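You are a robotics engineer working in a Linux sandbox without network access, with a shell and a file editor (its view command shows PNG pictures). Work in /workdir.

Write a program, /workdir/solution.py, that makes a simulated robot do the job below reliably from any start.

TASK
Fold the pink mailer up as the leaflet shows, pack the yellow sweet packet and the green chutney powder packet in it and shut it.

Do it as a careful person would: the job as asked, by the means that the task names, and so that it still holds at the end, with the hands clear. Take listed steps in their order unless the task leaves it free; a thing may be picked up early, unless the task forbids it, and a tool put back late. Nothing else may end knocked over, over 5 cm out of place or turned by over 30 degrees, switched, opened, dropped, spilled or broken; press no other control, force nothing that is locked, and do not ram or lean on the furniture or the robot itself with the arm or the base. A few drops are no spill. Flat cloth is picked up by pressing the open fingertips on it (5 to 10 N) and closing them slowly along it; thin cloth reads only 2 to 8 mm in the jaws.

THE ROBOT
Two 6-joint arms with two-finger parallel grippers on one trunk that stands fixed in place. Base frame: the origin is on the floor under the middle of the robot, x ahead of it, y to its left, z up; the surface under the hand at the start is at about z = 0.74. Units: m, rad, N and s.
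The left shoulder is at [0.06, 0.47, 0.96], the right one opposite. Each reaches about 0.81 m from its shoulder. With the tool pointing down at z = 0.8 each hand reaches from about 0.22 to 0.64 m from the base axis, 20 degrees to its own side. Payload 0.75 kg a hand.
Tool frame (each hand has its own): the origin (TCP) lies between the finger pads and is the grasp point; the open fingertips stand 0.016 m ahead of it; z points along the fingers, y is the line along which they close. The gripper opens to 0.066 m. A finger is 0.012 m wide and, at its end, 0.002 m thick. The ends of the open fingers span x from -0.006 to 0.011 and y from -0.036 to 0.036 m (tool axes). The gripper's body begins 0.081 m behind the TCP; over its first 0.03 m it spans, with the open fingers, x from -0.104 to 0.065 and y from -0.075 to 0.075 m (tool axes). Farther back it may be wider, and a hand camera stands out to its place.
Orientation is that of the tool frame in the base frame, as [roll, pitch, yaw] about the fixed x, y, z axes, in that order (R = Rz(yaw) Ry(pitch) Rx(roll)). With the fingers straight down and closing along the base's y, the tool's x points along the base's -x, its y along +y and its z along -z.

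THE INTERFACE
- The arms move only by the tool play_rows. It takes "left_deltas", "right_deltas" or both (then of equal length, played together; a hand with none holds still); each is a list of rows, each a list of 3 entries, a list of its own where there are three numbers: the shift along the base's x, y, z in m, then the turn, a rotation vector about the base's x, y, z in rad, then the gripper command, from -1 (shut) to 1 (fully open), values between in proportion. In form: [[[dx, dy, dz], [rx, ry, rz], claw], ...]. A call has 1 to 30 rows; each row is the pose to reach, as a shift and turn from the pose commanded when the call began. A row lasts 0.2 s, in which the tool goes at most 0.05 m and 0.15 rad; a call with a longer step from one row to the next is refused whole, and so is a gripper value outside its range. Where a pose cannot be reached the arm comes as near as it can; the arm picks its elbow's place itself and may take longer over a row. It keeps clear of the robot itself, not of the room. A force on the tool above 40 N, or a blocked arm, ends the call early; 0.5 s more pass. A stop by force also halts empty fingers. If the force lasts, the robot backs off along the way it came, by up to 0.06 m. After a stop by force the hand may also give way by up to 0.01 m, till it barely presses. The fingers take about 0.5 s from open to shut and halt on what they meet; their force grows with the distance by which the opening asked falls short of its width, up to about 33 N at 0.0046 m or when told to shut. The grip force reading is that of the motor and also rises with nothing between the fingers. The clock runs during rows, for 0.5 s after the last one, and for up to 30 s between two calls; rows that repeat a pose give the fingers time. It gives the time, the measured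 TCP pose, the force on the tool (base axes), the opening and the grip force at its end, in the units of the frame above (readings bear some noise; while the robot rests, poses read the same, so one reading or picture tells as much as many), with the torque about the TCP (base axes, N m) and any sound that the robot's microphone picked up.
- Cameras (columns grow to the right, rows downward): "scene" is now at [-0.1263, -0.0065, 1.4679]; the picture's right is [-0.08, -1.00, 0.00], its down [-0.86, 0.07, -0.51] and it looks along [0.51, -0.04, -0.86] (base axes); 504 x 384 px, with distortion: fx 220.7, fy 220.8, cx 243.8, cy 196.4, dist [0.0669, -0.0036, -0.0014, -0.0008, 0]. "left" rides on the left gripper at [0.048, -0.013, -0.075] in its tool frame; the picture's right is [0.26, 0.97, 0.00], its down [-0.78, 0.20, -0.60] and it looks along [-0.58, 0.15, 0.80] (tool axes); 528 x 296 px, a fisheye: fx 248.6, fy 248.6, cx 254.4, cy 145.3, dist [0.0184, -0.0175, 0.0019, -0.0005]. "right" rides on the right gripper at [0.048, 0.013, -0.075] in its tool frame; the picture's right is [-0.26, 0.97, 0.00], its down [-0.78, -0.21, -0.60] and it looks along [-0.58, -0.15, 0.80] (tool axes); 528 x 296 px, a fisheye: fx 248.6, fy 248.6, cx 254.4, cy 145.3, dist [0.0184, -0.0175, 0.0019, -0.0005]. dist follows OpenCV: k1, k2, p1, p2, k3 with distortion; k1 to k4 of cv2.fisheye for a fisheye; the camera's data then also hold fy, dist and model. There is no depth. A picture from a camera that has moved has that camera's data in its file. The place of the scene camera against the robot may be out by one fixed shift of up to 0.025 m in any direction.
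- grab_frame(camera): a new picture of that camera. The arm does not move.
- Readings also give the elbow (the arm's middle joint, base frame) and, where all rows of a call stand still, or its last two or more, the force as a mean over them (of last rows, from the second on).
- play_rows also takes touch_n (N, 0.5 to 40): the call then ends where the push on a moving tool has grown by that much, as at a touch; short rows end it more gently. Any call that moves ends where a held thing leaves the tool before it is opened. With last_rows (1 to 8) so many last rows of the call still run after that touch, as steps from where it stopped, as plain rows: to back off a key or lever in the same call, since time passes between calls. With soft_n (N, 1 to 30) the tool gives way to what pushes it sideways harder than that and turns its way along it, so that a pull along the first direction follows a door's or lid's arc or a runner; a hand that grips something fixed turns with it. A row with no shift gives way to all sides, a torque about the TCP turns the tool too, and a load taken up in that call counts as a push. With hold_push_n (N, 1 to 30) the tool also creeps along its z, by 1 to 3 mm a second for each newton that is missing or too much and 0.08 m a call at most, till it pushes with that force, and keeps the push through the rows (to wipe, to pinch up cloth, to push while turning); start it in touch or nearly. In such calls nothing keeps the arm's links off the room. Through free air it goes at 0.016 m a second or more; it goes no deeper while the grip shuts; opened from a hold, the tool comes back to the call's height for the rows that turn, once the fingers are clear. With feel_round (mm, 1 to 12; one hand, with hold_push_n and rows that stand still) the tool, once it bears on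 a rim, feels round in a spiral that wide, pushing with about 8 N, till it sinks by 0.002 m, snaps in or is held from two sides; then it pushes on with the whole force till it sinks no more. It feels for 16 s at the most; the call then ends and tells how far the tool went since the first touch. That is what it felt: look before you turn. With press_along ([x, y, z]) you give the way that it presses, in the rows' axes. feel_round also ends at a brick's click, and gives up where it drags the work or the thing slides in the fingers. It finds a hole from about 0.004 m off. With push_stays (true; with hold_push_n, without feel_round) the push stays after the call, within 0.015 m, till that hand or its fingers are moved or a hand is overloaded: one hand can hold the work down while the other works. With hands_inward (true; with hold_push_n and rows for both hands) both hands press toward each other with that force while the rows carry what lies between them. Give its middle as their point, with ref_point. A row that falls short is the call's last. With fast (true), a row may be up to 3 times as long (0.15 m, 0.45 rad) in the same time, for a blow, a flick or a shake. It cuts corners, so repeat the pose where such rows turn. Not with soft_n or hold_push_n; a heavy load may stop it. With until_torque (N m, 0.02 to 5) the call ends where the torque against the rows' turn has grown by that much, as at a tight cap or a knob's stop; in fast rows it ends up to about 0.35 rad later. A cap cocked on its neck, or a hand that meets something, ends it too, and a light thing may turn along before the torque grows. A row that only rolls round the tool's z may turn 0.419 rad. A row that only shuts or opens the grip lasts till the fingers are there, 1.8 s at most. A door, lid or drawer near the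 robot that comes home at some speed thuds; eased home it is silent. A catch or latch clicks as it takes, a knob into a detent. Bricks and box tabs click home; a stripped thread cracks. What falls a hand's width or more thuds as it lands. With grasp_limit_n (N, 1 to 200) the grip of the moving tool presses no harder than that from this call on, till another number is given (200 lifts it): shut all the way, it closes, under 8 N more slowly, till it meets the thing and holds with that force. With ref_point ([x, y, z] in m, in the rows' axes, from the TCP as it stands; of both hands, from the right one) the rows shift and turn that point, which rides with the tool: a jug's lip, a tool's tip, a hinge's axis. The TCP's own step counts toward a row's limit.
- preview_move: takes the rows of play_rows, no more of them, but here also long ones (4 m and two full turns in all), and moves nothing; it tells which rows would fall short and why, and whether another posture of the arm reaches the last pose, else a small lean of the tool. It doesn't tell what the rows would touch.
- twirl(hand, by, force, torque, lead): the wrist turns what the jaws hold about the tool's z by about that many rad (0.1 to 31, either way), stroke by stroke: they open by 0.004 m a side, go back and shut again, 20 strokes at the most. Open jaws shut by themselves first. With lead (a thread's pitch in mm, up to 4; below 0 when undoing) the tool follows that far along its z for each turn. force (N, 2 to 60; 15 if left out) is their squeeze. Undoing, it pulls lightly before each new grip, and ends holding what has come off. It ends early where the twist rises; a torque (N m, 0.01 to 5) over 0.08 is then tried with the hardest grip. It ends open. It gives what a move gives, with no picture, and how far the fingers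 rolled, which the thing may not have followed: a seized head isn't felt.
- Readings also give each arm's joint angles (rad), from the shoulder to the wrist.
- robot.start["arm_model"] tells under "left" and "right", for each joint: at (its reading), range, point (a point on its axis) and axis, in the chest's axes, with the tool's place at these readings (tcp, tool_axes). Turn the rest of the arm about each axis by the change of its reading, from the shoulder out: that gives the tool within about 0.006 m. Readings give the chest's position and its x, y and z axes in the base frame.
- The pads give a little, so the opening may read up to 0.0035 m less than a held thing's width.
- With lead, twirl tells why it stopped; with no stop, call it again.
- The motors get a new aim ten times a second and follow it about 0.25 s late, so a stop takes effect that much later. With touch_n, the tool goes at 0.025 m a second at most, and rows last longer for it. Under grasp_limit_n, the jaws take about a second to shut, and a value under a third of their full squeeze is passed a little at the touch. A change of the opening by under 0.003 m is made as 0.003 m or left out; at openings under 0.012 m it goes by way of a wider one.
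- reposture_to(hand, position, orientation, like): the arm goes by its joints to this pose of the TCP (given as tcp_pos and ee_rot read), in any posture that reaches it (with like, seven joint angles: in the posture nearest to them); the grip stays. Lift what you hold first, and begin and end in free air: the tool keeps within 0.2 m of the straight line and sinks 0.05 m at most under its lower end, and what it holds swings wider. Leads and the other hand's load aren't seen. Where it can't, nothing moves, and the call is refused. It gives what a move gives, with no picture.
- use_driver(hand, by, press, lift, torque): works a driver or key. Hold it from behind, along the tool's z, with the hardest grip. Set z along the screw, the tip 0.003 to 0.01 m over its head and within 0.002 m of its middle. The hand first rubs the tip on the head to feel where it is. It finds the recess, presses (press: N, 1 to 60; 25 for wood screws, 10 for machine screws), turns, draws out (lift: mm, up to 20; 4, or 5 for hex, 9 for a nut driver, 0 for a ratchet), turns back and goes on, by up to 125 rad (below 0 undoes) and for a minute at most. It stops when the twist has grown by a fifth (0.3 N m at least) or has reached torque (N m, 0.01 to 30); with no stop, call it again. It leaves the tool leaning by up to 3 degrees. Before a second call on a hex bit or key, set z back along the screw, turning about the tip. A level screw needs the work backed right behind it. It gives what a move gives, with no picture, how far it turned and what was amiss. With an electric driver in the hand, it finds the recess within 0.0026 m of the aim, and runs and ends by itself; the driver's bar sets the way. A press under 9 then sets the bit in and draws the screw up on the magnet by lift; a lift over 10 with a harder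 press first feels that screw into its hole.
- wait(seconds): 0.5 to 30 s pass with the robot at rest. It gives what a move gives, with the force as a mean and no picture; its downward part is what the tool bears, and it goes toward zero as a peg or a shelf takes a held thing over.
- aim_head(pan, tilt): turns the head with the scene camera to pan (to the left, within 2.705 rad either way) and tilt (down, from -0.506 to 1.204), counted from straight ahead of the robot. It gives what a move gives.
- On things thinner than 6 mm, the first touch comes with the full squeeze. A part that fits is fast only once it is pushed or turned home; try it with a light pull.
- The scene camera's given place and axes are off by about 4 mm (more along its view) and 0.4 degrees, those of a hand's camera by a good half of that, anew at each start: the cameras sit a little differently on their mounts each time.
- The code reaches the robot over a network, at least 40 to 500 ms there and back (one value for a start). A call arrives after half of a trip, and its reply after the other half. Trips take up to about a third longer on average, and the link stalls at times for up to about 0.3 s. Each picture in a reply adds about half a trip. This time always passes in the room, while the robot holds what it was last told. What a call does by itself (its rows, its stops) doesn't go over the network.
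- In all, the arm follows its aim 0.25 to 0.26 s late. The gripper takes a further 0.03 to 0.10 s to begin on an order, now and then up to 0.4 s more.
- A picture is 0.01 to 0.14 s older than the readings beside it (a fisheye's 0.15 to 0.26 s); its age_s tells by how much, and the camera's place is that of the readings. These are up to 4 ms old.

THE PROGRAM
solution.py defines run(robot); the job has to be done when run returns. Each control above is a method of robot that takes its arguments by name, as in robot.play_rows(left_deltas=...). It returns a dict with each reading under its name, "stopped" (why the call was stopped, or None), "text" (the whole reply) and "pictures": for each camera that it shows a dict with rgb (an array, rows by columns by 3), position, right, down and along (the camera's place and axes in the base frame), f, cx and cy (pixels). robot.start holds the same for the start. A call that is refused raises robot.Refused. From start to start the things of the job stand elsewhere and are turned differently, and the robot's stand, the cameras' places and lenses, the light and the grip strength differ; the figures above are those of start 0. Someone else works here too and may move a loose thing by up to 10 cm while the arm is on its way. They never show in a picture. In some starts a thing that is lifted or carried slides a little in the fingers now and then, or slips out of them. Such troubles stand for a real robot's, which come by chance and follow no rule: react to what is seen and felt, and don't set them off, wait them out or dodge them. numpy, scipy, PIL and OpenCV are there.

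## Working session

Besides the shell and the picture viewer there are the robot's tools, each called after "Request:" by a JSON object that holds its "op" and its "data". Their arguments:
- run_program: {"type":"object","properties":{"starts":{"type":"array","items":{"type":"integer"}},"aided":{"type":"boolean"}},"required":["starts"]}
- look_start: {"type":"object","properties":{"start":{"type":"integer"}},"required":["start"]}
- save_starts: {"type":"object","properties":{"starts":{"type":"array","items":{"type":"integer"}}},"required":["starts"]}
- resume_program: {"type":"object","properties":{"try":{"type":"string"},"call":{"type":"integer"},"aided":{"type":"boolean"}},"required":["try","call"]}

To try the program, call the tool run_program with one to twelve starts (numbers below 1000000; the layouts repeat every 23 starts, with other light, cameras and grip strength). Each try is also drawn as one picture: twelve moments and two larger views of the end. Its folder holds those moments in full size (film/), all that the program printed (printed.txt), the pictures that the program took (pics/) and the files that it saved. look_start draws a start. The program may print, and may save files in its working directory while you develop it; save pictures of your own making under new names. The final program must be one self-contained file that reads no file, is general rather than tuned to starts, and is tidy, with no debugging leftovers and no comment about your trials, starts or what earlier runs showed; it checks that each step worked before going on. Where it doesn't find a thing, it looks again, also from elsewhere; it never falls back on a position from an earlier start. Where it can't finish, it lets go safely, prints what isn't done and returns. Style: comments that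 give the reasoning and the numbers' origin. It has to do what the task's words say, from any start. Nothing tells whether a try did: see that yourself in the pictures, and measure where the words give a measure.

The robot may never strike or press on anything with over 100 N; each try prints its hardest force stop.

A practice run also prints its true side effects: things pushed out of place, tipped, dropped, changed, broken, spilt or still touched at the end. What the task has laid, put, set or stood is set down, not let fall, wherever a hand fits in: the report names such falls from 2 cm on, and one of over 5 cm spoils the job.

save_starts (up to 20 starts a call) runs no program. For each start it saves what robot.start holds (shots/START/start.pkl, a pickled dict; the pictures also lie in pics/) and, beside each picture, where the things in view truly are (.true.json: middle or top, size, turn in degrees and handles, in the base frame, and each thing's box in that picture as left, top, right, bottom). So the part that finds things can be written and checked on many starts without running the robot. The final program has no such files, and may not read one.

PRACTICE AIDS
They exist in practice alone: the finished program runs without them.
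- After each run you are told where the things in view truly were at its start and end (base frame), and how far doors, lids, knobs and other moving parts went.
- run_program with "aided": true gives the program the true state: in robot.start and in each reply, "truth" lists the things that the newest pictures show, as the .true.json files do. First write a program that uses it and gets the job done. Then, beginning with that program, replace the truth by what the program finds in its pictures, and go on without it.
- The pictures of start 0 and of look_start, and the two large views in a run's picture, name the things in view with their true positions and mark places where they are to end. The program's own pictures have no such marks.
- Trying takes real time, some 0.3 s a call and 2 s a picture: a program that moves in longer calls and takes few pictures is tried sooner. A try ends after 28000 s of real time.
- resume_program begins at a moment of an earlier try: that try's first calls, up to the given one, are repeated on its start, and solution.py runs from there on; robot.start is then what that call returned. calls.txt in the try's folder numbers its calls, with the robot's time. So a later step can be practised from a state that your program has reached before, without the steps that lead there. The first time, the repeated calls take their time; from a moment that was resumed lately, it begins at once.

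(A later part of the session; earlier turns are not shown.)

```bash
cd /workdir; cat dev/st.py; cat dev/e6.py; cat dev/e7.py
```

```text
K={1:'l',-1:'r'}
def one(b,s,path,**k): return b.go(**{HAND[s]:path},**k)
def lean(s,tilt,back=0,roll=0):
    """tool leaning toward its own side by tilt and toward the lid by back; roll 0: D405 to the lid, 90: to the other hand, 180: to the robot"""
    return rot(V,back)@rot(U,-s*tilt)@rot(UP,-s*roll)@frame([0,0,-1],[0,1,0])
def travel(b,s,t,up=130):
    h=HAND[s]; p,R=b.aim(h); one(b,s,dict(t),joint=True,v=0.04,w=0.13,hold=0)
def press(b,s,at,R,f=3):
    one(b,s,[tip([*at,14],R)],hold=0); one(b,s,[tip([*at,2],R),dict(f=[0,0,-f])],v=0.005)
def unpress(b,s,up=30):
    p,R=b.aim(HAND[s]); one(b,s,[dict(f=[0,0,0]),dict(p=p+[0,0,up/1000])],hold=0)
def rest(b,s):
    a=b.arm[HAND[s]]; a.goal=a.q.copy(); a.dir[:]=0; one(b,s,dict())
def finger_at(b,s,finger):
    p,R=b.at(HAND[s]); return 1000*p+R@[0,finger*b.r[HAND[s]+'_grip_width']*500,16]
def scoop(b,s,edge,out,R,finger,bite=5):
    """edge: point of the card's edge; out: its outward normal"""
    edge=np.array(edge,float); out=np.array(out,float); h=HAND[s]; a=b.arm[h]
    one(b,s,[tip(edge+6*out+14*UP,R,66,finger)],hold=0)
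    for w in (-4,-7):
        one(b,s,[tip(edge+6*out+w*UP,R,66,finger)],v=0.004); at=finger_at(b,s,finger); print('touch',at.round(1))
        if at[2]>w+1 or DRY: break
    gap=(at-edge)@out; g=66-2*(gap+bite)/abs(R[:,1]@out)
    t=tip(at-0.7*UP,R,66,finger); a.goal=a.joints(*b.world(t['p'],R),a.goal)
    one(b,s,tip(at-0.7*UP-(gap+bite)*out,R,g,finger,n=3),hold=2); b.show('closed',[h],(0,finger*g/2000,0.016)); b.ang()
    return g
def fork(s,theta,r,v,pitch=0,lead=0,tool=None,g=66,gap=0,**kw):
    """lower fingertip behind the back wall/lid (at theta), r from its hinge"""
    c,n=cs(pitch); R=rot(U,s*lead)@frame([-n,-s*c,0],[0,0,-s])
    p=fold((56.5,0),(1,0),theta); return tip(p[0]@[56.5+r,s*v,-gap]+p[1],fold((56.5,0),(1,0),theta if tool is None else tool)[0]@R,g,s,A={'bw':theta},**kw)
def lift_lid(b,s):
    h=HAND[s]; k=K[s]; F=(0,s*0.025,0.016)
    RH=lean(-s,15,0,160); R0=lean(s,35)
    b.go(**{HAND[-s]:tip([-10,-s*15,90],RH),h:tip([176,s*140,90],R0,66,s)},joint=True,v=0.04,w=0.13)
    press(b,-s,[-10,-s*15],RH)
    g=scoop(b,s,[176,s*132.5,0],[0,s,0],R0,s)
    F=(0,s*g/2000,0.016)
    one(b,s,[fork(s,2,119,123,0,55,g=g),fork(s,6,119,118,0,50,g=g)],v=0.004); b.show('6',[h],F); b.pic(h); b.ang()
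    one(b,s,[fork(s,12,119,112,0,40,g=g),fork(s,20,119,106,0,30,g=g),fork(s,30,119,100,5,12,g=66)],v=0.008); F=(0,s*0.033,0.016); b.show('30',[h],F); b.pic(h); b.ang()
    one(b,s,[fork(s,34,110,85,10,0),fork(s,38,100,68,15,-2)],v=0.012); b.show('38',[h],F); b.ang()
    one(b,s,[fork(s,55,80,68,20,-2),fork(s,70,70,68,22,-2),fork(s,85,70,68,22,-2)],v=0.012); b.show('85',[h],F); b.ang(); b.pic(h)
    b.wait(6)
    one(b,s,[fork(s,70,70,68,22,-2),fork(s,55,80,68,20,-2),fork(s,42,95,68,20,-2),fork(s,42,125,160,20,-2)],v=0.02); b.A['bw']=48; b.show('rest',[h],F); b.ang()
def drag(b,x,y,yaw=0):
    R={s:lean(s,15,0,70) for s in (1,-1)}
    b.go(**{HAND[s]:tip([0,s*100,60],R[s]) for s in (1,-1)},joint=True,v=0.04,w=0.13)
    b.go(**{HAND[s]:tip([0,s*100,14],R[s]) for s in (1,-1)},hold=0)
    b.go(**{HAND[s]:[tip([0,s*100,2],R[s]),dict(f=[0,0,-2])] for s in (1,-1)},v=0.005); b.show('drag')
    b.M=np.array([x,y,0.74]),Rz(yaw)
    b.go(**{HAND[s]:tip([0,s*100,2],R[s]) for s in (1,-1)},v=0.01); b.show('dragged'); b.ang()
    b.go(**{HAND[s]:[dict(f=[0,0,0]),tip([0,s*100,40],R[s])] for s in (1,-1)})
def back_wall(b,s):
    h=HAND[s]; F=(0,s*0.033,0.016)
    RH=lean(-s,45,-25,25)
    b.go(**{HAND[-s]:tip([-45,-s*100,60],RH),h:fork(s,42,125,170,20,-2,A2=0)|dict(A={})},joint=True,v=0.04,w=0.13)
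    press(b,-s,[-44,-s*91],RH)
    one(b,s,[fork(s,42,95,68,20,-2),fork(s,55,75,70,22,-2),fork(s,70,54,74,25,-2),fork(s,90,52,74,25,-2)],v=0.012); b.show('90',[h],F); b.ang()
    for T in ((105,120),(130,),(136,)):
        one(b,s,[fork(s,t,52,74,25,-2,95) for t in T],v=0.006); b.show(f'{T[-1]}',HANDS,F); b.ang()
    b.pic(h); b.wait(12); b.ang()
    one(b,s,[fork(s,t,52,74,25,-2,min(t,95)) for t in (120,100,80,70)]+[fork(s,70,90,160,25,-2)],v=0.015); b.A['bw']=82; b.pic(h); b.show('back wall done'); b.ang()
def run(robot):
    b=Bot(robot); cal3(b); b.mailer()
    for s in (1,-1): b.sync(HAND[s],*b.world(np.array([0,s*0.16,0.2]),lean(s,10)))
    lift_lid(b,1)
    if b.T['back wall']['now']<20: return
    unpress(b,-1,50); drag(b,0.386,0); b.pic('scene'); b.ang(); b.mailer(); b.show('x'); back_wall(b,1)
def trial(b,s,tilt,pre,bite,steps,name,edge,out,roll=0,back=0,finger=None,R=None):
    h=HAND[s]; a=b.arm[h]; b.mailer(); R=lean(s,tilt,back,roll) if R is None else R; edge=np.array(edge,float); out=np.array(out,float); finger=finger or s
    c0,yaw0=b.truepose(); b.pic(h)
    def st():
        p=finger_at(b,s,finger)-edge; c,y=b.truepose(); sh=np.cross([0,0,y-yaw0],edge)@out
        return f"({p@out:.1f},{p[2]:.1f}) y{sh:.1f} f{(b.M[1].T@b.r.get(h+'_mean force',b.r[h+'_force']))@out:.0f} w{b.T[name]['now']:.1f}/{b.T['back wall']['now']:.1f} |"
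    one(b,s,[tip(edge+7*out+14*UP,R,66,finger)],hold=0)
    one(b,s,[tip(edge+7*out-4*UP,R,66,finger)],v=0.004); at=finger_at(b,s,finger); o=st()
    gap=(at-edge)@out; g=66-2*(gap+bite)/abs(R[:,1]@out)
    t=tip(at-pre*UP,R,66,finger); a.goal=a.joints(*b.world(t['p'],R),a.goal)
    p=at-pre*UP-(gap+bite)*out
    one(b,s,tip(p,R,g,finger,n=4),hold=2); o+=st()
    p=p+pre*UP
    for i,u,n in steps: one(b,s,[tip(p+u*UP-i*out,R,g,finger,n=n)],hold=1,v=0.05); o+=st()
    print(name,tilt,pre,bite,o); b.pic(h)
    one(b,s,[tip(edge+12*out+14*UP,R,66,finger)],hold=0)
def run(robot):
    b=Bot(robot); cal3(b); b.mailer(); s=1
    for s in (-1,1): b.sync(HAND[s],*b.world(np.array([0,s*0.16,0.2]),lean(s,10)))
    RH=lean(-s,15,0,160)
    b.go(**{HAND[-s]:tip([-10,-s*15,90],RH),HAND[s]:tip([176,s*140,90],lean(s,15),66,s)},joint=True,v=0.04,w=0.13)
    press(b,-s,[-10,-s*15],RH); b.show('hold')
    W=('left lid wing',[176,132.2,0],[0,1,0])
    slow=[(0,1,1),(0,2,1),(0.5,3,1),(1,4,1),(1.5,5,1),(2,6,1),(3,8,1),(4,11,1)]
    trial(b,s,15,1.5,4,slow,*W)
    trial(b,s,15,1.5,4,[(5,16,1)],*W)
    trial(b,s,15,1.5,2,slow,*W)
    one(b,s,tip([80,145,30],lean(s,15),66,s)); E=('left back ear',[82,137.5,0],[0,1,0])
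    trial(b,s,15,1.5,4,slow,*E)
    one(b,s,tip([80,145,40],lean(s,15),66,s)); one(b,s,tip([0,230,40],lean(s,15),66,s)); S=('left outer wall',[0,220.3,0],[0,1,0])
    trial(b,s,15,1.5,4,slow,*S)
```

```bash
cd /workdir; cat dev/geo.py; cat dev/dry.py; cat dev/sheet.py; cat dev/p3.py
```

```text
import numpy as np, cv2
from scipy.spatial import ConvexHull
from lib2 import *
def rect(u0,u1,v0,v1): return [(u0,v0),(u1,v0),(u1,v1),(u0,v1)]
PAN={'base':(None,None,None,rect(-56.5,56.5,-90.8,90.8)),
 'fw':('base',(-56.5,0),(-1,0),rect(-118.5,-56.5,-87.4,87.4)),'bw':('base',(56.5,0),(1,0),rect(56.5,119.7,-87.4,87.4)),
 'l':('bw',(119.7,0),(1,0),rect(119.7,229,-79.5,79.5)),'tf':('l',(229,0),(1,0),[(229,-75),(267,-74.5),(279,-69),(285.5,-57),(285.5,57),(279,69),(267,74.5),(229,75)])}
for k,s in (('l',1),('r',-1)):
    m=lambda P:[(u,v*s) for u,v in P]
    PAN[k+'fe']=('fw',(0,87.4*s),(0,s),m([(-59.5,87.4),(-117.5,87.4),(-117.5,112),(-102.5,137.5),(-61,137.5)]))
    PAN[k+'be']=('bw',(0,87.4*s),(0,s),m([(59.5,87.4),(117.5,87.4),(117,112),(102,137.5),(61,137.5)]))
    PAN[k+'ow']=('base',(0,90.8*s),(0,s),m(rect(-58,58,90.8,153.8))); PAN[k+'wt']=(k+'ow',(0,153.8*s),(0,s),m(rect(-56,56,153.8,160.6)))
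    PAN[k+'iw']=(k+'wt',(0,160.6*s),(0,s),m([(-53.8,160.6),(53.8,160.6),(52.3,220.3),(39,223),(-39,223),(-52.3,220.3)]))
    PAN[k+'lw']=('l',(0,79.5*s),(0,s),m([(121.5,79.5),(127,98),(137,112),(150,123.5),(167,131),(185,133.5),(203,132.5),(222,79.5)]))
def card(A):
    T={}; out={}
    for k,(par,h,d,P) in PAN.items():
        if par is None: T[k]=(np.eye(3),np.zeros(3))
        else:
            R=rot(np.cross([*d,0],UP),A.get(k,0)); h3=np.array([*h,1.3]); R0,t0=T[par]; T[k]=(R0@R,R0@(h3-R@h3)+t0)
        out[k]=np.c_[np.array(P),np.full(len(P),1.3)]@T[k][0].T+T[k][1]
    return out
def dense(P,step=4):
    c=P.mean(0); Q=[]
    for a,b in zip(P,np.roll(P,-1,0)):
        n=int(np.linalg.norm(b-a)/step*1.5)+1; e=a+(b-a)*np.arange(n)[:,None]/n; m=int(np.linalg.norm(e-c,axis=1).max()/step)+1
        Q.append((e[None]+(c-e)[None]*(np.arange(m)/m)[:,None,None]).reshape(-1,3))
    return np.vstack(Q)
def box(x,y,z): return np.array([[a,b,c] for a in x for b in y for c in z],float)
def hand(h,g):
    H={}
    for s,n in ((1,'f+'),(-1,'f-')):
        H[n]=np.array([[x*sx+1,s*(g/2+y),z] for z,x,ys in ((16,6,(0,2)),(-25,20,(4,20)),(-45,29,(6,24)),(-55,26,(7,25)),(-81,22,(7,25))) for y in ys for sx in (1,-1)])
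    H['rail']=box((-25,20),(-75,75),(-105,-81)); y=-13*SIDE[h]; H['cam']=box((20,64),(y-10,y+10),(-97,-74))
    H['mot']=box((-40,22),(-25,25),(-165,-105)); H['d405']=np.array([[x,y,z] for x,z in ((-104,-97),(-66,-112),(-114,-122),(-78,-139),(-40,-134),(-40,-118)) for y in (-24,24)],float)
    H['wr']=box((-35,35),(-35,35),(-228,-165)); return H
def solids(h,p,R,g,M):
    S={k:P@R.T+p*1000 for k,P in hand(h,g*1000).items()}
    pw,Rw=M[0]+M[1]@p,M[1]@R; q=ik(h,pw,Rw); A=Rz(-SIDE[h]*q[0]); R4=A@Ry(q[1]+q[2]); el=shoulder(h)+A@Ry(q[1])@[0.0595,0,0.3]
    S['arm']=((box((-25,25),(-30,30),(0,300))/1000@R4.T+el)-M[0])@M[1]*1000
    return S,q
def sd(P,Q):
    E=ConvexHull(P).equations; return (Q@E[:,:3].T+E[:,3]).max(1).min()
def edges(P):
    Q=[]
    for t in ConvexHull(P).simplices:
        for i in range(3): Q.append(P[t[i]]+(P[t[i-1]]-P[t[i]])*np.linspace(0,1,12)[:,None])
    return np.vstack(Q)
def check(A,poses,M,lim=8,tag=''):
    """poses: hand -> (p,R,g)"""
    C={k:dense(P) for k,P in card(A).items()}; S={}; out=tag
    for h,(p,R,g) in poses.items():
        S[h],q=solids(h,p,R,g,M); d=np.linalg.norm(M[0]+M[1]@(p-0.1997*R[:,2])-shoulder(h))
        out+=f' | {h[0].upper()} d{d*1000:.0f} q{np.round(q,1).tolist()}'.replace(', ',',')
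        for k,P in S[h].items():
            for n,Q in C.items():
                s=sd(P,Q)-1.3
                if s<lim: out+=f' {k}/{n}:{s:.0f}'
            if P[:,2].min()<lim: out+=f' {k}/tab:{P[:,2].min():.0f}'
            W=edges(P)/1000@M[1].T+M[0]; s=np.maximum(W[:,0]-0.18,W[:,2]-0.833).min()*1000
            if s<20 and k!='arm': out+=f' {k}/PLAT:{s:.0f}'
    if len(S)==2:
        best=min((min(sd(P,edges(Q)),sd(Q,edges(P))),k,n) for k,P in S['left'].items() for n,Q in S['right'].items()); out+=f' | LR {best[1]}/{best[2]}:{best[0]:.0f}'
    print(out)
def draw(A,poses,M,views=((180,30),(270,15)),size=330,sc=0.62,c0=(0,0,95),tag=''):
    F=[]
    def tri(P,col,n=3):
        if n==0 or np.linalg.norm(P-np.roll(P,1,0),axis=1).max()<25: F.append((P,col)); return
        m=(P+np.roll(P,-1,0))/2
        for t in ([P[0],m[0],m[2]],[P[1],m[1],m[0]],[P[2],m[2],m[1]],m): tri(np.array(t),col,n-1)
    for i,(k,P) in enumerate(card(A).items()):
        for a,b in zip(P,np.roll(P,-1,0)): tri(np.array([a,b,P.mean(0)]),np.array([200,150,255])-[0,0,0] if i%2 else np.array([220,170,250]))
    for h,(p,R,g) in poses.items():
        for k,P in solids(h,p,R,g,M)[0].items():
            for t in ConvexHull(P).simplices: tri(P[t],np.array([230,150,90] if h=='left' else [110,200,110])*(0.7 if k in('cam','d405') else 1),2)
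    P=np.array([f[0] for f in F]); col=np.array([f[1] for f in F]); n=np.cross(P[:,1]-P[:,0],P[:,2]-P[:,0]); n/=np.linalg.norm(n,axis=1)[:,None]+1e-9
    col=col*(0.5+0.5*abs(n@unit([0.5,0.3,0.8])))[:,None]; T=[]
    for az,el in views:
        az,el=np.radians([az,el]); e=np.array([np.cos(az)*np.cos(el),np.sin(az)*np.cos(el),np.sin(el)]); r=np.array([-np.sin(az),np.cos(az),0]); u=np.cross(e,r)
        im=np.full((size,size,3),255,np.uint8); X=np.stack([(P-c0)@r,-(P-c0)@u],2)*sc+size/2
        for i in np.argsort((P@e).mean(1)): cv2.fillConvexPoly(im,np.round(X[i]*8).astype(np.int32),col[i].tolist(),shift=3)
        cv2.putText(im,tag,(3,14),0,0.45,(0,0,0),1); T.append(im)
    return np.vstack(T)
def MM(x,y=0,yaw=0): return np.array([x,y,0.74]),Rz(np.radians(yaw))
def P3(t,g=0): return t['p'],t['R'],t.get('g',g)
_C={}
def clear(As,h,t,M,others=(),skip=('base','tab'),reach=0.58):
    """least clearance (mm) of hand pose t against card states As, table, platform, other hand poses; joint margins in mm-like units"""
    p,R,g=P3(t); S,q=solids(h,p,R,g,M); out=[]
    key=repr(As)
    if key not in _C: _C[key]={k:np.vstack([dense(card(A)[k],6) for A in As]) for k in PAN}
    C=_C[key]
    for k,P in S.items():
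        E=ConvexHull(P).equations; lo,hi=P.min(0)-40,P.max(0)+40
        for n,Q in C.items():
            if k[0]=='f' and n in skip: continue
            Q=Q[((Q>lo)&(Q<hi)).all(1)]
            if len(Q): out.append(((Q@E[:,:3].T+E[:,3]).max(1).min()-1.3,k+'/'+n))
        if not(k[0]=='f' and 'tab' in skip): out.append((P[:,2].min()-3,k+'/tab'))
        if k!='arm':
            W=np.vstack([P,(P[:,None]+P[None]).reshape(-1,3)/2])/1000@M[1].T+M[0]; out.append((np.maximum(W[:,0]-0.18,W[:,2]-0.833).min()*1000-5,k+'/PLAT'))
    for ho,to in others:
        So=solids(ho,*P3(to),M)[0]; Q=np.vstack([np.vstack([P,(P[:,None]+P[None]).reshape(-1,3)/2]) for P in So.values()])
        for k,P in S.items(): out.append((sd(P,Q)-15,k+'/OTHER'))
    d=np.linalg.norm(M[0]+M[1]@(p-0.1997*R[:,2])-shoulder(h))
    out+=[((reach-d)*1000+10,'reach'),((2.95-abs(q[5]))*50,'q7'),((q[4]-0.15)*70,'q6'),((3.0-abs(q[3]))*50,'q5')]
    return min(out)
def search(f,x0,sig,n=400,seed=0):
    rg=np.random.default_rng(seed); x=np.array(x0,float); best=f(x); sig=np.array(sig,float)
    for i in range(n):
        y=x+rg.normal(size=len(x))*sig*rg.choice([0.2,0.5,1,2]); v=f(y)
        if v[0]>best[0]: x,best=y,v
    print(x.round(),best); return x
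import sys,re; sys.path.insert(0,'/workdir/dev')
import lib2, geo, numpy as np, cv2
from lib2 import *
class Fake:
    def __init__(s):
        s.start=pickle.load(open('/workdir/shots/3/start.pkl','rb'))
class DryBot(Bot):
    def take(s,r):
        if r: Bot.take(s,r)
    def sync(s,h,p,R): a=s.arm[h]; a.q=a.goal=ik(h,p,R); a.cmd=(p,R)
    def send(s,orders,**opt):
        for h,L in orders.items(): a=s.arm[h]; a.q=a.goal.copy(); a.grip=L[-1][1]; s.rows+=len(L)/len(orders)
        return True
    def pic(s,c): pass
    def wait(s,t): pass
    def ang(s): pass
    def mailer(s): pass
    def settle(s,*a,**k): pass
    def show(s,tag='',*a,**k):
        if s.on: print('--',tag); IM.append(geo.draw(s.A,s.last,s.M,tag=tag,views=s.views))
IM=[]
def hook(b,ts,gs):
    for t in ts: b.A.update(t.get('A',{}))
    b.last={h:(*b.aim(h),gs.get(h,b.arm[h].grip)) for h in HANDS}
    if not b.on: return
    import io,contextlib; o=io.StringIO()
    with contextlib.redirect_stdout(o): geo.check(b.A,b.last,b.M,lim=b.lim)
    parts=o.getvalue().strip().split('|'); out=''
    for p in parts[1:]:
        p=p.strip()
        if p.startswith('LR'): out+=' '+p if int(p.split(':')[1])<45 else ''; continue
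        h='left' if p[0]=='L' else 'right'; w=[x for x in p.split()[3:] if not (x[0]=='f' and int(x.split(':')[1])>=-2 and 'PLAT' not in x)]
        if h in gs or w: out+=f' {p[0]}'+(f' {p.split()[1]} q6={b.arm[h].goal[4]:.1f} q7={b.arm[h].goal[5]:.1f}' if h in gs else '')+' '+' '.join(w)
    print(out)
lib2.DRY=hook
def bot(x=0.39,y=0,yaw=0,A={},lim=6):
    b=DryBot(Fake()); b.M=geo.MM(x,y,yaw); b.A=dict(A); b.on=True; b.lim=lim; b.rows=0; b.views=((180,30),(270,15)); return b
def save(cols=5):
    T=IM+[IM[0]*0]*(-len(IM)%cols); cv2.imwrite('/workdir/v/a.png',np.vstack([np.hstack(T[i:i+cols]) for i in range(0,len(T),cols)]))
def load(*names):
    G=dict(lib2.__dict__)
    for n in names: exec(open(f'/workdir/dev/{n}.py').read(),G)
    return G
import sys,glob,cv2,numpy as np,os,re
# sheet.py RUN [cols] [scale] [from] [to] [cams]
a=sys.argv; run=sorted(glob.glob(f'/workdir/runs/{a[1]}*'))[-1] if a[1]!='last' else sorted(glob.glob('/workdir/runs/*'),key=os.path.getmtime)[-1]
cols=int(a[2]) if len(a)>2 else 3; sc=float(a[3]) if len(a)>3 else 1
lo=int(a[4]) if len(a)>4 else 1; hi=int(a[5]) if len(a)>5 else 9999; cams=a[6] if len(a)>6 else 'lrs'
T=[]
for f in sorted(glob.glob(run+'/pics/*.png')):
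    n=os.path.basename(f)[:-4]; k=int(n.split('_')[0])
    if not lo<=k<=hi or n.split('_')[1][0] not in cams: continue
    im=cv2.imread(f)
    if 'scene' in n:
        import json; j=json.load(open(f[:-4]+'.json')); X=np.array([0.38,0,0.8])-j['position']
        z=X@j['along']; u=int(j['cx']+j['f']*(X@j['right'])/z); v=int(j['cy']+j['f']*(X@j['down'])/z)
        im=cv2.resize(cv2.getRectSubPix(im,(198,111),(u,v)),(528,296),interpolation=cv2.INTER_CUBIC)
    else: im=im[::-1,::-1]
    im=(255*(im/255.)**0.75).astype(np.uint8)
    im=cv2.resize(im,None,fx=sc,fy=sc,interpolation=cv2.INTER_AREA if sc<1 else cv2.INTER_CUBIC)
    cv2.putText(im,n,(5,18),0,0.55,(0,255,255),2); T.append(im)
while len(T)%cols: T.append(T[0]*0)
cv2.imwrite('/workdir/v/s.png',np.vstack([np.hstack(T[i:i+cols]) for i in range(0,len(T),cols)])); print(run,len(T))
from dry import *
from geo import clear,search,MM
G=load('st'); lean=G['lean']; M=MM(0.375)
As=[{'bw':t} for t in (50,70,90,100,110,120,130,140)]
def f(x): return clear(As,'right',tip([-44,-x[0],2.6],lean(-1,*x[1:])),M,skip=('base','tab','row','fw','rfe')) if x[0]<97 else (-99,'')
search(f,[90,45,-22,45],[5,5,5,10],250)
```

View /workdir/start0/pics/000_scene.png

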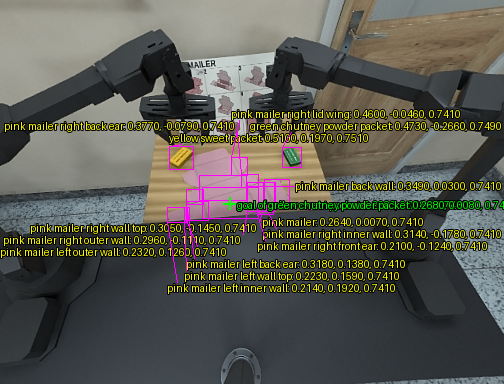

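```bash
cd /workdir; cat dev/vis0.py; cat dev/an5.py; ls v runs; cat runs/020_start3/printed.txt | cut -c1-600
```

```text
from lib import *
import pickle
from scipy.optimize import least_squares
from scipy import ndimage as ndi
def project(pic,Xc):
    x=Xc[:,0]; y=Xc[:,1]; z=Xc[:,2]; k=pic['dist']
    if pic['model']=='fisheye':
        r=np.hypot(x,y)+1e-12; t=np.arctan2(r,z); t2=t*t
        s=t*(1+t2*(k[0]+t2*(k[1]+t2*(k[2]+t2*k[3]))))/r; a,b=x*s,y*s
    else:
        a,b=x/z,y/z; r2=a*a+b*b; s=1+r2*(k[0]+r2*(k[1]+r2*k[4]))
        a,b=a*s+2*k[2]*a*b+k[3]*(r2+2*a*a),b*s+k[2]*(r2+2*b*b)+2*k[3]*a*b
    return np.c_[pic['cx']+pic['f']*a,pic['cy']+pic['fy']*b]
def campose(pic):
    C=np.column_stack([pic['right'],pic['down'],pic['along']]); return np.array(pic['position']),Rot.from_matrix(C).as_matrix()
def rectify(pic,c,C,w=0.0026,res=0.0005):
    U,V=np.meshgrid(np.arange(0.30,-0.135,-res),np.arange(0.24,-0.24,-res),indexing='ij')
    X=np.c_[U.ravel(),V.ravel(),np.full(U.size,w)]
    uv=project(pic,(X-c)@C).astype(np.float32)
    return cv2.remap(pic['rgb'],uv[:,0].reshape(U.shape),uv[:,1].reshape(U.shape),cv2.INTER_LINEAR)
HALF=np.array([[-118.5,14],[-118.5,87],[-117.5,112],[-102.5,137.5],[-61,137.5],[np.nan]*2,[-58,140],[-58,152],[np.nan]*2,[-53.8,162],[-52.3,220.3],[np.nan]*2,[-17,220.3],[17,220.3],[np.nan]*2,[52.3,220.3],[53.8,162],[np.nan]*2,[58,152],[58,140],[np.nan]*2,[61,137.5],[102,137.5],[116.5,112],[np.nan]*2,[127,98],[137,112],[150,123.5],[167,131],[185,133.5],[203,132.5],[220,86],[np.nan]*2,[233,75],[267,74.5],[279,69],[285,57],[285.5,0]])/1000
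def samples(H,step=0.004):
    P=[];N=[]
    for sg in (1,-1):
        for a,b in zip(H[:-1],H[1:]):
            if np.isnan(a[0]+b[0]): continue
            L=np.linalg.norm(b-a); n=max(1,int(L/step)); t=(np.arange(n)+0.5)/n; d=(b-a)/L
            P.append((a+t[:,None]*(b-a))*[1,sg]); N.append(np.tile(np.array([-d[1],d[0]])*[1,sg],(n,1)))
    return np.vstack(P),np.vstack(N)
def feat(pic):
    im=cv2.GaussianBlur(pic['rgb'].astype(np.float32),(0,0),0.7)
    return (im[...,2]-im[...,1])/(im.sum(2)+30)*3,im.mean(2),(im[...,0]-im[...,1])/(im.sum(2)+30)*3
def fitpose(pic,c,C,H,ranges=(25,15,8,4,3)):
    P,N=samples(H); X=np.c_[P,np.full(len(P),0.0018)]; X2=X+np.c_[N,np.zeros(len(N))]*0.001
    F,G,A=feat(pic); dark=ndi.binary_dilation(G<0.45*np.percentile(G,80),iterations=3)
    for rg in ranges:
        uv=project(pic,(X-c)@C); t=project(pic,(X+np.c_[-N[:,1],N[:,0],0*N[:,0]]*0.001-c)@C)-uv
        n=np.c_[-t[:,1],t[:,0]]; n/=np.linalg.norm(n,axis=1)[:,None]; n*=np.sign(((project(pic,(X2-c)@C)-uv)*n).sum(1))[:,None]
        s=np.arange(-rg-2,rg+2.01,0.5); Q=uv[:,None]+s[None,:,None]*n[:,None]
        g=ndi.map_coordinates(F,[Q[...,1],Q[...,0]],order=1,cval=np.nan); dk=ndi.map_coordinates(dark.astype(np.uint8),[Q[...,1],Q[...,0]],order=0,cval=1)
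        d=np.nan_to_num(g[:,:-4]-g[:,4:])*(1-dk[:,2:-2]); k=d[:,1:-1].argmax(1)+1; i=np.arange(len(k))
        ok=(d[i,k]>0.12)&(dk[i,k+2]==0)&(((X-c)@C)[:,2]>0.02)
        sub=0.5*(d[i,k-1]-d[i,k+1])/np.minimum(d[i,k-1]-2*d[i,k]+d[i,k+1],-1e-6)
        E=uv+(s[k+2]+0.5*np.clip(sub,-1,1))[:,None]*n
        def res(x): return ((project(pic,(X[ok]-c-x[:3])@(Rot.from_rotvec(x[3:]).as_matrix()@C))-E[ok])*n[ok]).sum(1)
        r=least_squares(lambda x:np.r_[res(x),x[:3]/0.02,x[3:]/0.1],np.zeros(6),loss='soft_l1',f_scale=max(0.5,rg/8)); x=r.x
        c=c+x[:3]; C=Rot.from_rotvec(x[3:]).as_matrix()@C
    e=r.fun[:-6]; cov=np.linalg.inv(r.jac.T@r.jac)
    return c,C,ok.sum(),np.median(abs(e)),cov
from vis0 import *
from an1 import fk
from an2 import grav
O=pickle.load(open('fits.pkl','rb'))
def model(h,o,x,opt):
    q=o['q']; dq=x[:6].copy()
    if 'flex' in opt: dq+=np.r_[0,x[12],x[13],x[14],x[14],0]*o['G'][:,0]
    if 'back' in opt: dq+=x[15:21]*np.sign(o['mv'])
    p,R,_=fk(h,q+dq)
    if 'base' in opt:
        sh=np.array([0.06,0.47*SIDE[h],0.96]); B=Rot.from_rotvec(np.r_[x[24:26],0]).as_matrix(); p=sh+B@(p-sh)+x[21:24]; R=B@R
    if 'harm' in opt: pass
    c=p+R@(o['mc']+x[6:9]); C=R@Rot.from_rotvec(x[9:12]).as_matrix()@o['mC']
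    return c,C,p
for st in (3,16):
  for h in HANDS:
    S=[o for o in O if o['st']==st and o['h']==h]
    for o in S:
        r=o['l']['r']; p=np.array(r[h+'_tcp_pos']); R=Rot.from_euler('xyz',r[h+'_ee_rot']).as_matrix()
        c0,C0=campose(o['l']['pic']); o['mc']=R.T@(c0-p); o['mC']=R.T@C0; o['q']=np.array(r[h+'_joint angles'])[[0,1,3,4,5,6]]; o['G']=grav(h,o['q'])
        o['mv']=o['q']-np.array(o['prev']['r'].get(h+'_joint angles',np.zeros(7)))[[0,1,3,4,5,6]]
        o['W']=np.linalg.cholesky(np.linalg.inv(o['cov']*1.5**2+np.diag([0.0005**2]*3+[0.002**2]*3))).T
    for opt in ('','flex','flex back','flex base'):
        def raw(x):
            E=[]
            for o in S:
                c,C,p=model(h,o,x,opt); Rm=o['M'][1]
                E.append(np.r_[Rm.T@(c-o['c']),Rm.T@Rot.from_matrix(C@o['C'].T).as_rotvec()])
            return np.array(E)
        sig=np.r_[[0.1]*6,[0.003]*3,[0.005]*3,[0.1]*3,[0.01]*6,[0.02]*3,[0.05]*2]
        r=least_squares(lambda x:np.r_[np.concatenate([o['W']@e for o,e in zip(S,raw(x))]),x/sig],np.zeros(26),loss='soft_l1')
        E=raw(r.x); tip=np.array([e[:3]+np.cross(e[3:],o['M'][1].T@o['C']@[0,0,0.09]) for e,o in zip(E,S)])
        print(st,h,opt.ljust(10),'cost %.0f'%r.cost,'tip mm',(tip.std(0)*1000).round(1),'deg',np.degrees(E[:,3:].std(0)).round(2),*[(r.x[a:b]*1000).round().astype(int) for a,b in ((0,6),(6,12),(12,15),(15,21),(21,26))])
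runs:
003_start0
004_start3
005_start3
006_start16
006_start3
007_start3
008_start3
009_start3
010_start3
011_start3
012_start3
013_start3
014_start3
015_start3
016_start3
017_start3
018_start3
019_start3
020_start3

v:
a.png
b.png
c.png
s.png
[5] hold L [175.7 106.6 99.6] e[-0.4 -1.5 1. ] f[-6 2 0] g66 R [ -9.5 -15.3 1.9] e[ 0.5 -0.3 -0.2] f[ 1 -2 11] g0
left lid wing 15 1.5 4 (9.1,-1.0) y0.0 f7 w0.0/0.0 |(-2.2,-0.9) y-1.8 f3 w-0.0/0.0 |(-2.1,-0.9) y-1.8 f-1 w0.0/0.0 |(-1.6,-0.8) y-1.8 f-2 w0.0/0.0 |(-1.2,-1.0) y-1.8 f0 w0.0/0.0 |(-2.2,1.0) y-1.8 f-1 w0.1/0.0 |(-2.3,1.0) y-1.8 f2 w0.1/0.0 |(-2.2,1.0) y-1.8 f1 w0.1/0.0 |(-5.6,3.3) y-1.8 f0 w0.0/0.0 |(-6.9,5.6) y-1.8 f1 w0.0/0.0 |
left lid wing 15 1.5 4 (7.0,-0.9) y0.0 f4 w0.0/0.0 |(-2.4,-0.7) y-1.8 f4 w-0.0/0.0 |(-6.9,4.1) y-1.8 f-1 w1.3/0.0 |
left lid wing 15 1.5 2 (7.9,-0.8) y0.0 f6 w1.3/0.0 |(-1.5,-0.9) y0.0 f3 w1.1/0.0 |(-1.4,-0.9) y0.0 f-1 w1.1/-0.0 |(-1.5,-1.0) y0.0 f-3 w1.1/-0.0 |(-0.5,-0.8) y0.0 f1 w1.1/-0.0 |(-1.5,0.1) y0.0 f0 w1.1/-0.0 |(-1.2,0.7) y0.0 f1 w1.1/-0.0 |(-2.7,3.2) y0.0 f1 w1.1/-0.0 |(-3.5,3.7) y0.0 f0 w1.1/-0.0 |(-3.8,5.0) y0.0 f-1 w1.1/-0.0 |
left back ear 15 1.5 4 (4.6,-0.8) y0.0 f1 w0.0/-0.0 |(-0.2,-1.0) y-0.8 f5 w-0.0/0.0 |(-0.2,-1.0) y-0.8 f2 w0.0/0.0 |(-0.0,-1.1) y-0.8 f-1 w0.0/0.0 |(-0.2,-1.1) y-0.8 f1 w0.0/0.0 |(-0.3,0.1) y-0.8 f2 w1.2/0.0 |(-0.3,0.7) y-0.8 f3 w2.0/0.0 |(-0.3,0.7) y-0.8 f2 w2.0/0.0 |(-0.3,1.3) y-0.8 f2 w2.6/0.0 |(-0.4,3.5) y-0.8 f2 w4.9/0.0 |
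left outer wall 15 1.5 4 (5.0,-0.5) y0.0 f5 w0.0/0.0 |(-1.2,-0.6) y0.0 f7 w0.0/-0.0 |(-1.2,-0.6) y0.0 f5 w0.0/-0.0 |(-1.4,-0.1) y0.0 f2 w0.3/-0.0 |(-1.4,0.6) y0.0 f2 w0.5/-0.0 |(-1.5,0.8) y0.0 f2 w0.6/-0.0 |(-1.3,2.0) y0.0 f1 w1.1/-0.0 |(-1.4,3.2) y0.0 f2 w1.5/-0.0 |(-1.5,4.6) y0.0 f2 w1.9/-0.0 |(-1.6,7.2) y0.0 f3 w2.5/-0.0 |
```

```bash
cd /workdir; cat dev/e4.py; echo ------; cat dev/e5.py; echo -----; cat dev/e3.py; for r in 011 012 013 014; do echo == $r; cut -c1-220 runs/${r}_start3/printed.txt | head -32; done
```

```text
def run(robot):
    b=restore(robot,'012_start3',65); D=frame([0,0,-1],[0,1,0])
    R=rot(U,40)@D
    def arc(L,sh=True):
        b.go(right=[tipat([0,-90.8-r*np.cos(np.radians(t)),1.3+r*np.sin(np.radians(t))],RR) for t,r,RR in L],v=0.012); print(L[-1][0],b.T['right outer wall']['now'],b.r['t'])
    R2=rot(U,25)@D
    back=[(120,52,R2),(90,52,R),(60,52,R),(50,60,R)]
    fwd=[(70,52,R),(90,52,R),(110,52,R),(130,52,R2)]
    arc(back)
    for i in range(3): arc(fwd); arc(back)
    for T in (5,25,30):
        arc(fwd); b.take(robot.wait(seconds=T)); arc(back)
    b.take(robot.wait(seconds=30)); b.ang()
    for i in range(2):
        arc(fwd+[(138,52,R2)]); b.take(robot.wait(seconds=20)); arc(back)
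------
def run(robot):
    b=Bot(robot); cal3(b); b.mailer(); D=frame([0,0,-1],[0,1,0]); out=[]
    RR=frame([0,0.8,-0.6],[1,0,0])
    if RR[2,0]>0: RR=RR@Rz(np.pi)
    b.sync('right',*b.world(np.array([0,-0.10,0.17]),RR)); b.go(right=dict(p=[0,-0.10,0.17],R=RR))
    b.sync('left',*b.world(np.array([0,0.06,0.11]),D))
    for a,g in ((0,0.066),(0,0),(-90,0),(-180,0),(-180,0.066)):
        b.go(left=dict(p=[0,0.06,0.11],R=rot(UP,a)@D,g=g),hold=4,w=0.14); p=b.pic('right'); out.append((p,b.at('left'),b.at('right'),b.r))
    pickle.dump(out,open('grip.pkl','wb'))
-----
def run(robot):
    b=restore(robot,'010_start3',33); D=frame([0,0,-1],[0,1,0])
    RL=frame([0,-0.6,-0.8],[0,1,0])
    b.go(left=[dict(f=[0,0,0]),tipat([0,20,15],RL),tipat([0,70,15],RL)]); b.go(left=[tipat([0,70,0],RL),dict(f=[0,0,-6])],v=0.005)
    a=b.arm['right']; b.mailer(); R=rot(U,15)@D
    T=lambda:(0,-b.r['right_grip_width']/2,0.016)
    b.go(right=tipat([0,-226,12],R,-33,g=0.066)); b.go(right=tipat([0,-224,-1],R,-33),v=0.004); b.show('down',['right'],T())
    a.goal=a.q.copy(); a.dir[:]=0; b.go(right=dict())
    b.go(right=dict(g=0.048),hold=2); b.show('close',['right'],T()); b.ang()
    def arc(L):
        b.go(right=[tipat([0,-90.8-r*np.cos(np.radians(t)),1.3+r*np.sin(np.radians(t))],R,-24) for t,r in L],v=0.008); b.show(f'arc{L[-1]}',['right'],T()); b.ang()
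    for L in ([(3,124),(10,124)],[(20,122),(30,120)],[(40,116),(50,110)],[(60,108),(70,105)]): arc(L)
    b.pic('right')
    for t in (90,110,130):
        arc([(t-10,105),(t,105)]); arc([(t-20,105),(t-40,105),(t-55,105)]); arc([(t-30,105),(t-10,105)])
    b.pic('right'); b.pic('scene')
    arc([(100,105),(80,105),(60,105)])
    for i in range(2): b.take(robot.wait(seconds=15)); b.n+=1; b.ang()
    b.show()
== 011
[37] down R [ -0.5 -224. -0.2] e[-0.6 -0.1 0.7] f[-3 -4 7] g66
[39] close R [ 0.5 -219.7 1.8] e[ 1. -3.9 -0.3] f[-1 -3 1] g49
     M [0.336, -0.015, 0.741] -90.0 0 rwt=4
[40] arc(10, 124) R [ -0.5 -216.6 21.7] e[-0.5 -3.3 -1. ] f[-1 -4 -2] g49
     M [0.336, -0.015, 0.741] -90.0 0 riw=5 row=4 rwt=10
[41] arc(30, 120) R [ 0.1 -198.6 59.6] e[ 0.1 -3.5 -1.6] f[-1 -3 -2] g49
     M [0.336, -0.015, 0.741] -90.0 0 riw=13 row=14 rwt=19
[42] arc(50, 110) R [ 1.8 -164.8 84.5] e[ 1.8 -3. -1.1] f[-2 -4 1] g49
     M [0.336, -0.015, 0.741] -90.0 0 riw=15 row=28 rwt=30
[43] arc(70, 105) R [ 2.4 -128.3 99.5] e[ 2.4 -1.3 -0.5] f[-2 -4 1] g49
     M [0.336, -0.015, 0.741] -90.0 0 riw=13 row=51 rwt=29
[45] arc(90, 105) R [ 2.2 -91.8 107.2] e[ 2.2 -0.7 0.9] f[-1 -4 1] g49
     M [0.336, -0.015, 0.741] -90.0 0 riw=11 row=74 rwt=26
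[46] arc(35, 105) R [ 0.5 -178.1 59.6] e[ 0.5 -1. -1.9] f[0 0 2] g49
     M [0.336, -0.015, 0.741] -90.0 0 riw=3 row=34 rwt=13
[47] arc(80, 105) R [ 0.6 -109.4 103.7] e[ 0.6 -0.1 -1. ] f[-3 -3 0] g49
     M [0.336, -0.015, 0.741] -90.0 0 riw=6 row=70 rwt=18
[48] arc(110, 105) R [ 1.2 -56.1 99.8] e[ 1.2 -1. -0.1] f[-2 -4 1] g49
     M [0.336, -0.015, 0.741] -90.0 0 riw=6 row=99 rwt=19
[49] arc(55, 105) R [ 0.1 -150.5 86.4] e[ 0.1 0.8 -0.9] f[ 2 2 -1] g49
     M [0.336, -0.015, 0.741] -90.0 0 riw=4 row=49 rwt=14
[50] arc(100, 105) R [ 1.4 -74.2 104.1] e[ 1.4 -1.4 -0.6] f[-3 -4 1] g49
     M [0.336, -0.015, 0.741] -90.0 0 riw=4 row=92 rwt=15
[51] arc(130, 105) R [ 1.5 -24.3 81.6] e[ 1.5 -0.8 -0.1] f[-2 -4 1] g49
     M [0.336, -0.015, 0.741] -90.0 0 riw=5 row=120 rwt=17
[52] arc(75, 105) R [ 0.2 -118.6 101.6] e[ 0.2 -0.4 -1.1] f[ 2 3 -1] g49
     M [0.336, -0.015, 0.741] -90.0 0 riw=4 row=68 rwt=14
[53] arc(120, 105) R [ 1.3 -39.1 91.8] e[ 1.3 -0.6 -0.4] f[-3 -5 1] g49
     M [0.336, -0.015, 0.741] -90.0 0 riw=4 row=112 rwt=15
[56] arc(60, 105) R [ -0.2 -143.3 90.9] e[-0.2 0.3 -1.3] f[2 3 0] g49
     M [0.336, -0.015, 0.741] -90.0 0 riw=4 row=60 rwt=14
     M [0.336, -0.015, 0.741] -90.0 0 riw=4 row=60 rwt=14
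== 012
     M [0.336, -0.015, 0.741] -90.0 0 riw=4 row=60 rwt=14
[64] arc(90, 52) R [ 2.6 -90.3 53.1] e[ 2.5 0.5 -0.3] f[-2 -3 1] g0
     M [0.336, -0.015, 0.742] -90.0 0 riw=3 row=92 rwt=13
[65] arc(130, 52) R [ 1.9 -58.1 41.5] e[ 1.9 -0.7 0.4] f[-2 -4 2] g0
     M [0.336, -0.015, 0.741] -90.0 0 riw=3 row=130 rwt=13
[66] arc(145, 52) R [ 2.2 -49.9 33.7] e[ 2.1 -1.8 2.6] f[-5 -9 8] g0
     M [0.336, -0.015, 0.741] -90.0 0 riw=3 row=141 rwt=13
[67] arc(45, 60) R [ -0.5 -133.7 44.5] e[-0.5 -0.5 0.7] f[ 2 1 -2] g0
     M [0.336, -0.015, 0.741] -90.0 0 riw=3 row=74 rwt=13
  >> ['stopped in row 21 (left hand): the force on the tool passed its limit at 40 N (the readings are from after the stop); the commanded pose is now the measured one']
[68] arc(160, 52) R [ 5.9 -46.1 34.2] e[-0. 0. 0.] f[0 0 5] g0
     M [0.34, -0.011, 0.741] -89.0 0 riw=3 row=141 rwt=13
[69] arc(45, 60) R [ 1.6 -131. 51.9] e[1.5 2.3 8.1] f[ 2 1 -2] g0
     M [0.338, 0.005, 0.742] -92.0 0 riw=3 row=77 rwt=13
[70] arc(175, 52) R [ 2.2 -35.1 15.5] e[2.2 3.9 9.7] f[-2 -2 4] g0
     M [0.344, 0.042, 0.741] -97.0 0 riw=4 row=91 rwt=15
[72] arc(45, 60) R [ 2. -130.5 51.4] e[2. 2.7 7.7] f[ 2 1 -2] g0
     M [0.344, 0.042, 0.742] -97.0 0 riw=4 row=77 rwt=14
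     M [0.344, 0.042, 0.742] -97.0 0 riw=4 row=77 rwt=14
== 013
50 67.5 148.6
130 129.1 151.7
50 70.1 154.9
130 130.2 158.1
50 72.1 161.2
130 129.6 164.4
50 73.2 167.6
130 129.6 170.8
50 75.6 179.5
130 130.1 182.7
50 76.6 211.4
130 130.3 214.5
50 76.8 248.3
     M [0.337, -0.016, 0.741] -90.0 0 riw=3 row=77 rwt=13
138 138.0 282.2
50 82.0 306.1
138 136.9 309.5
50 82.0 333.4
== 014
```

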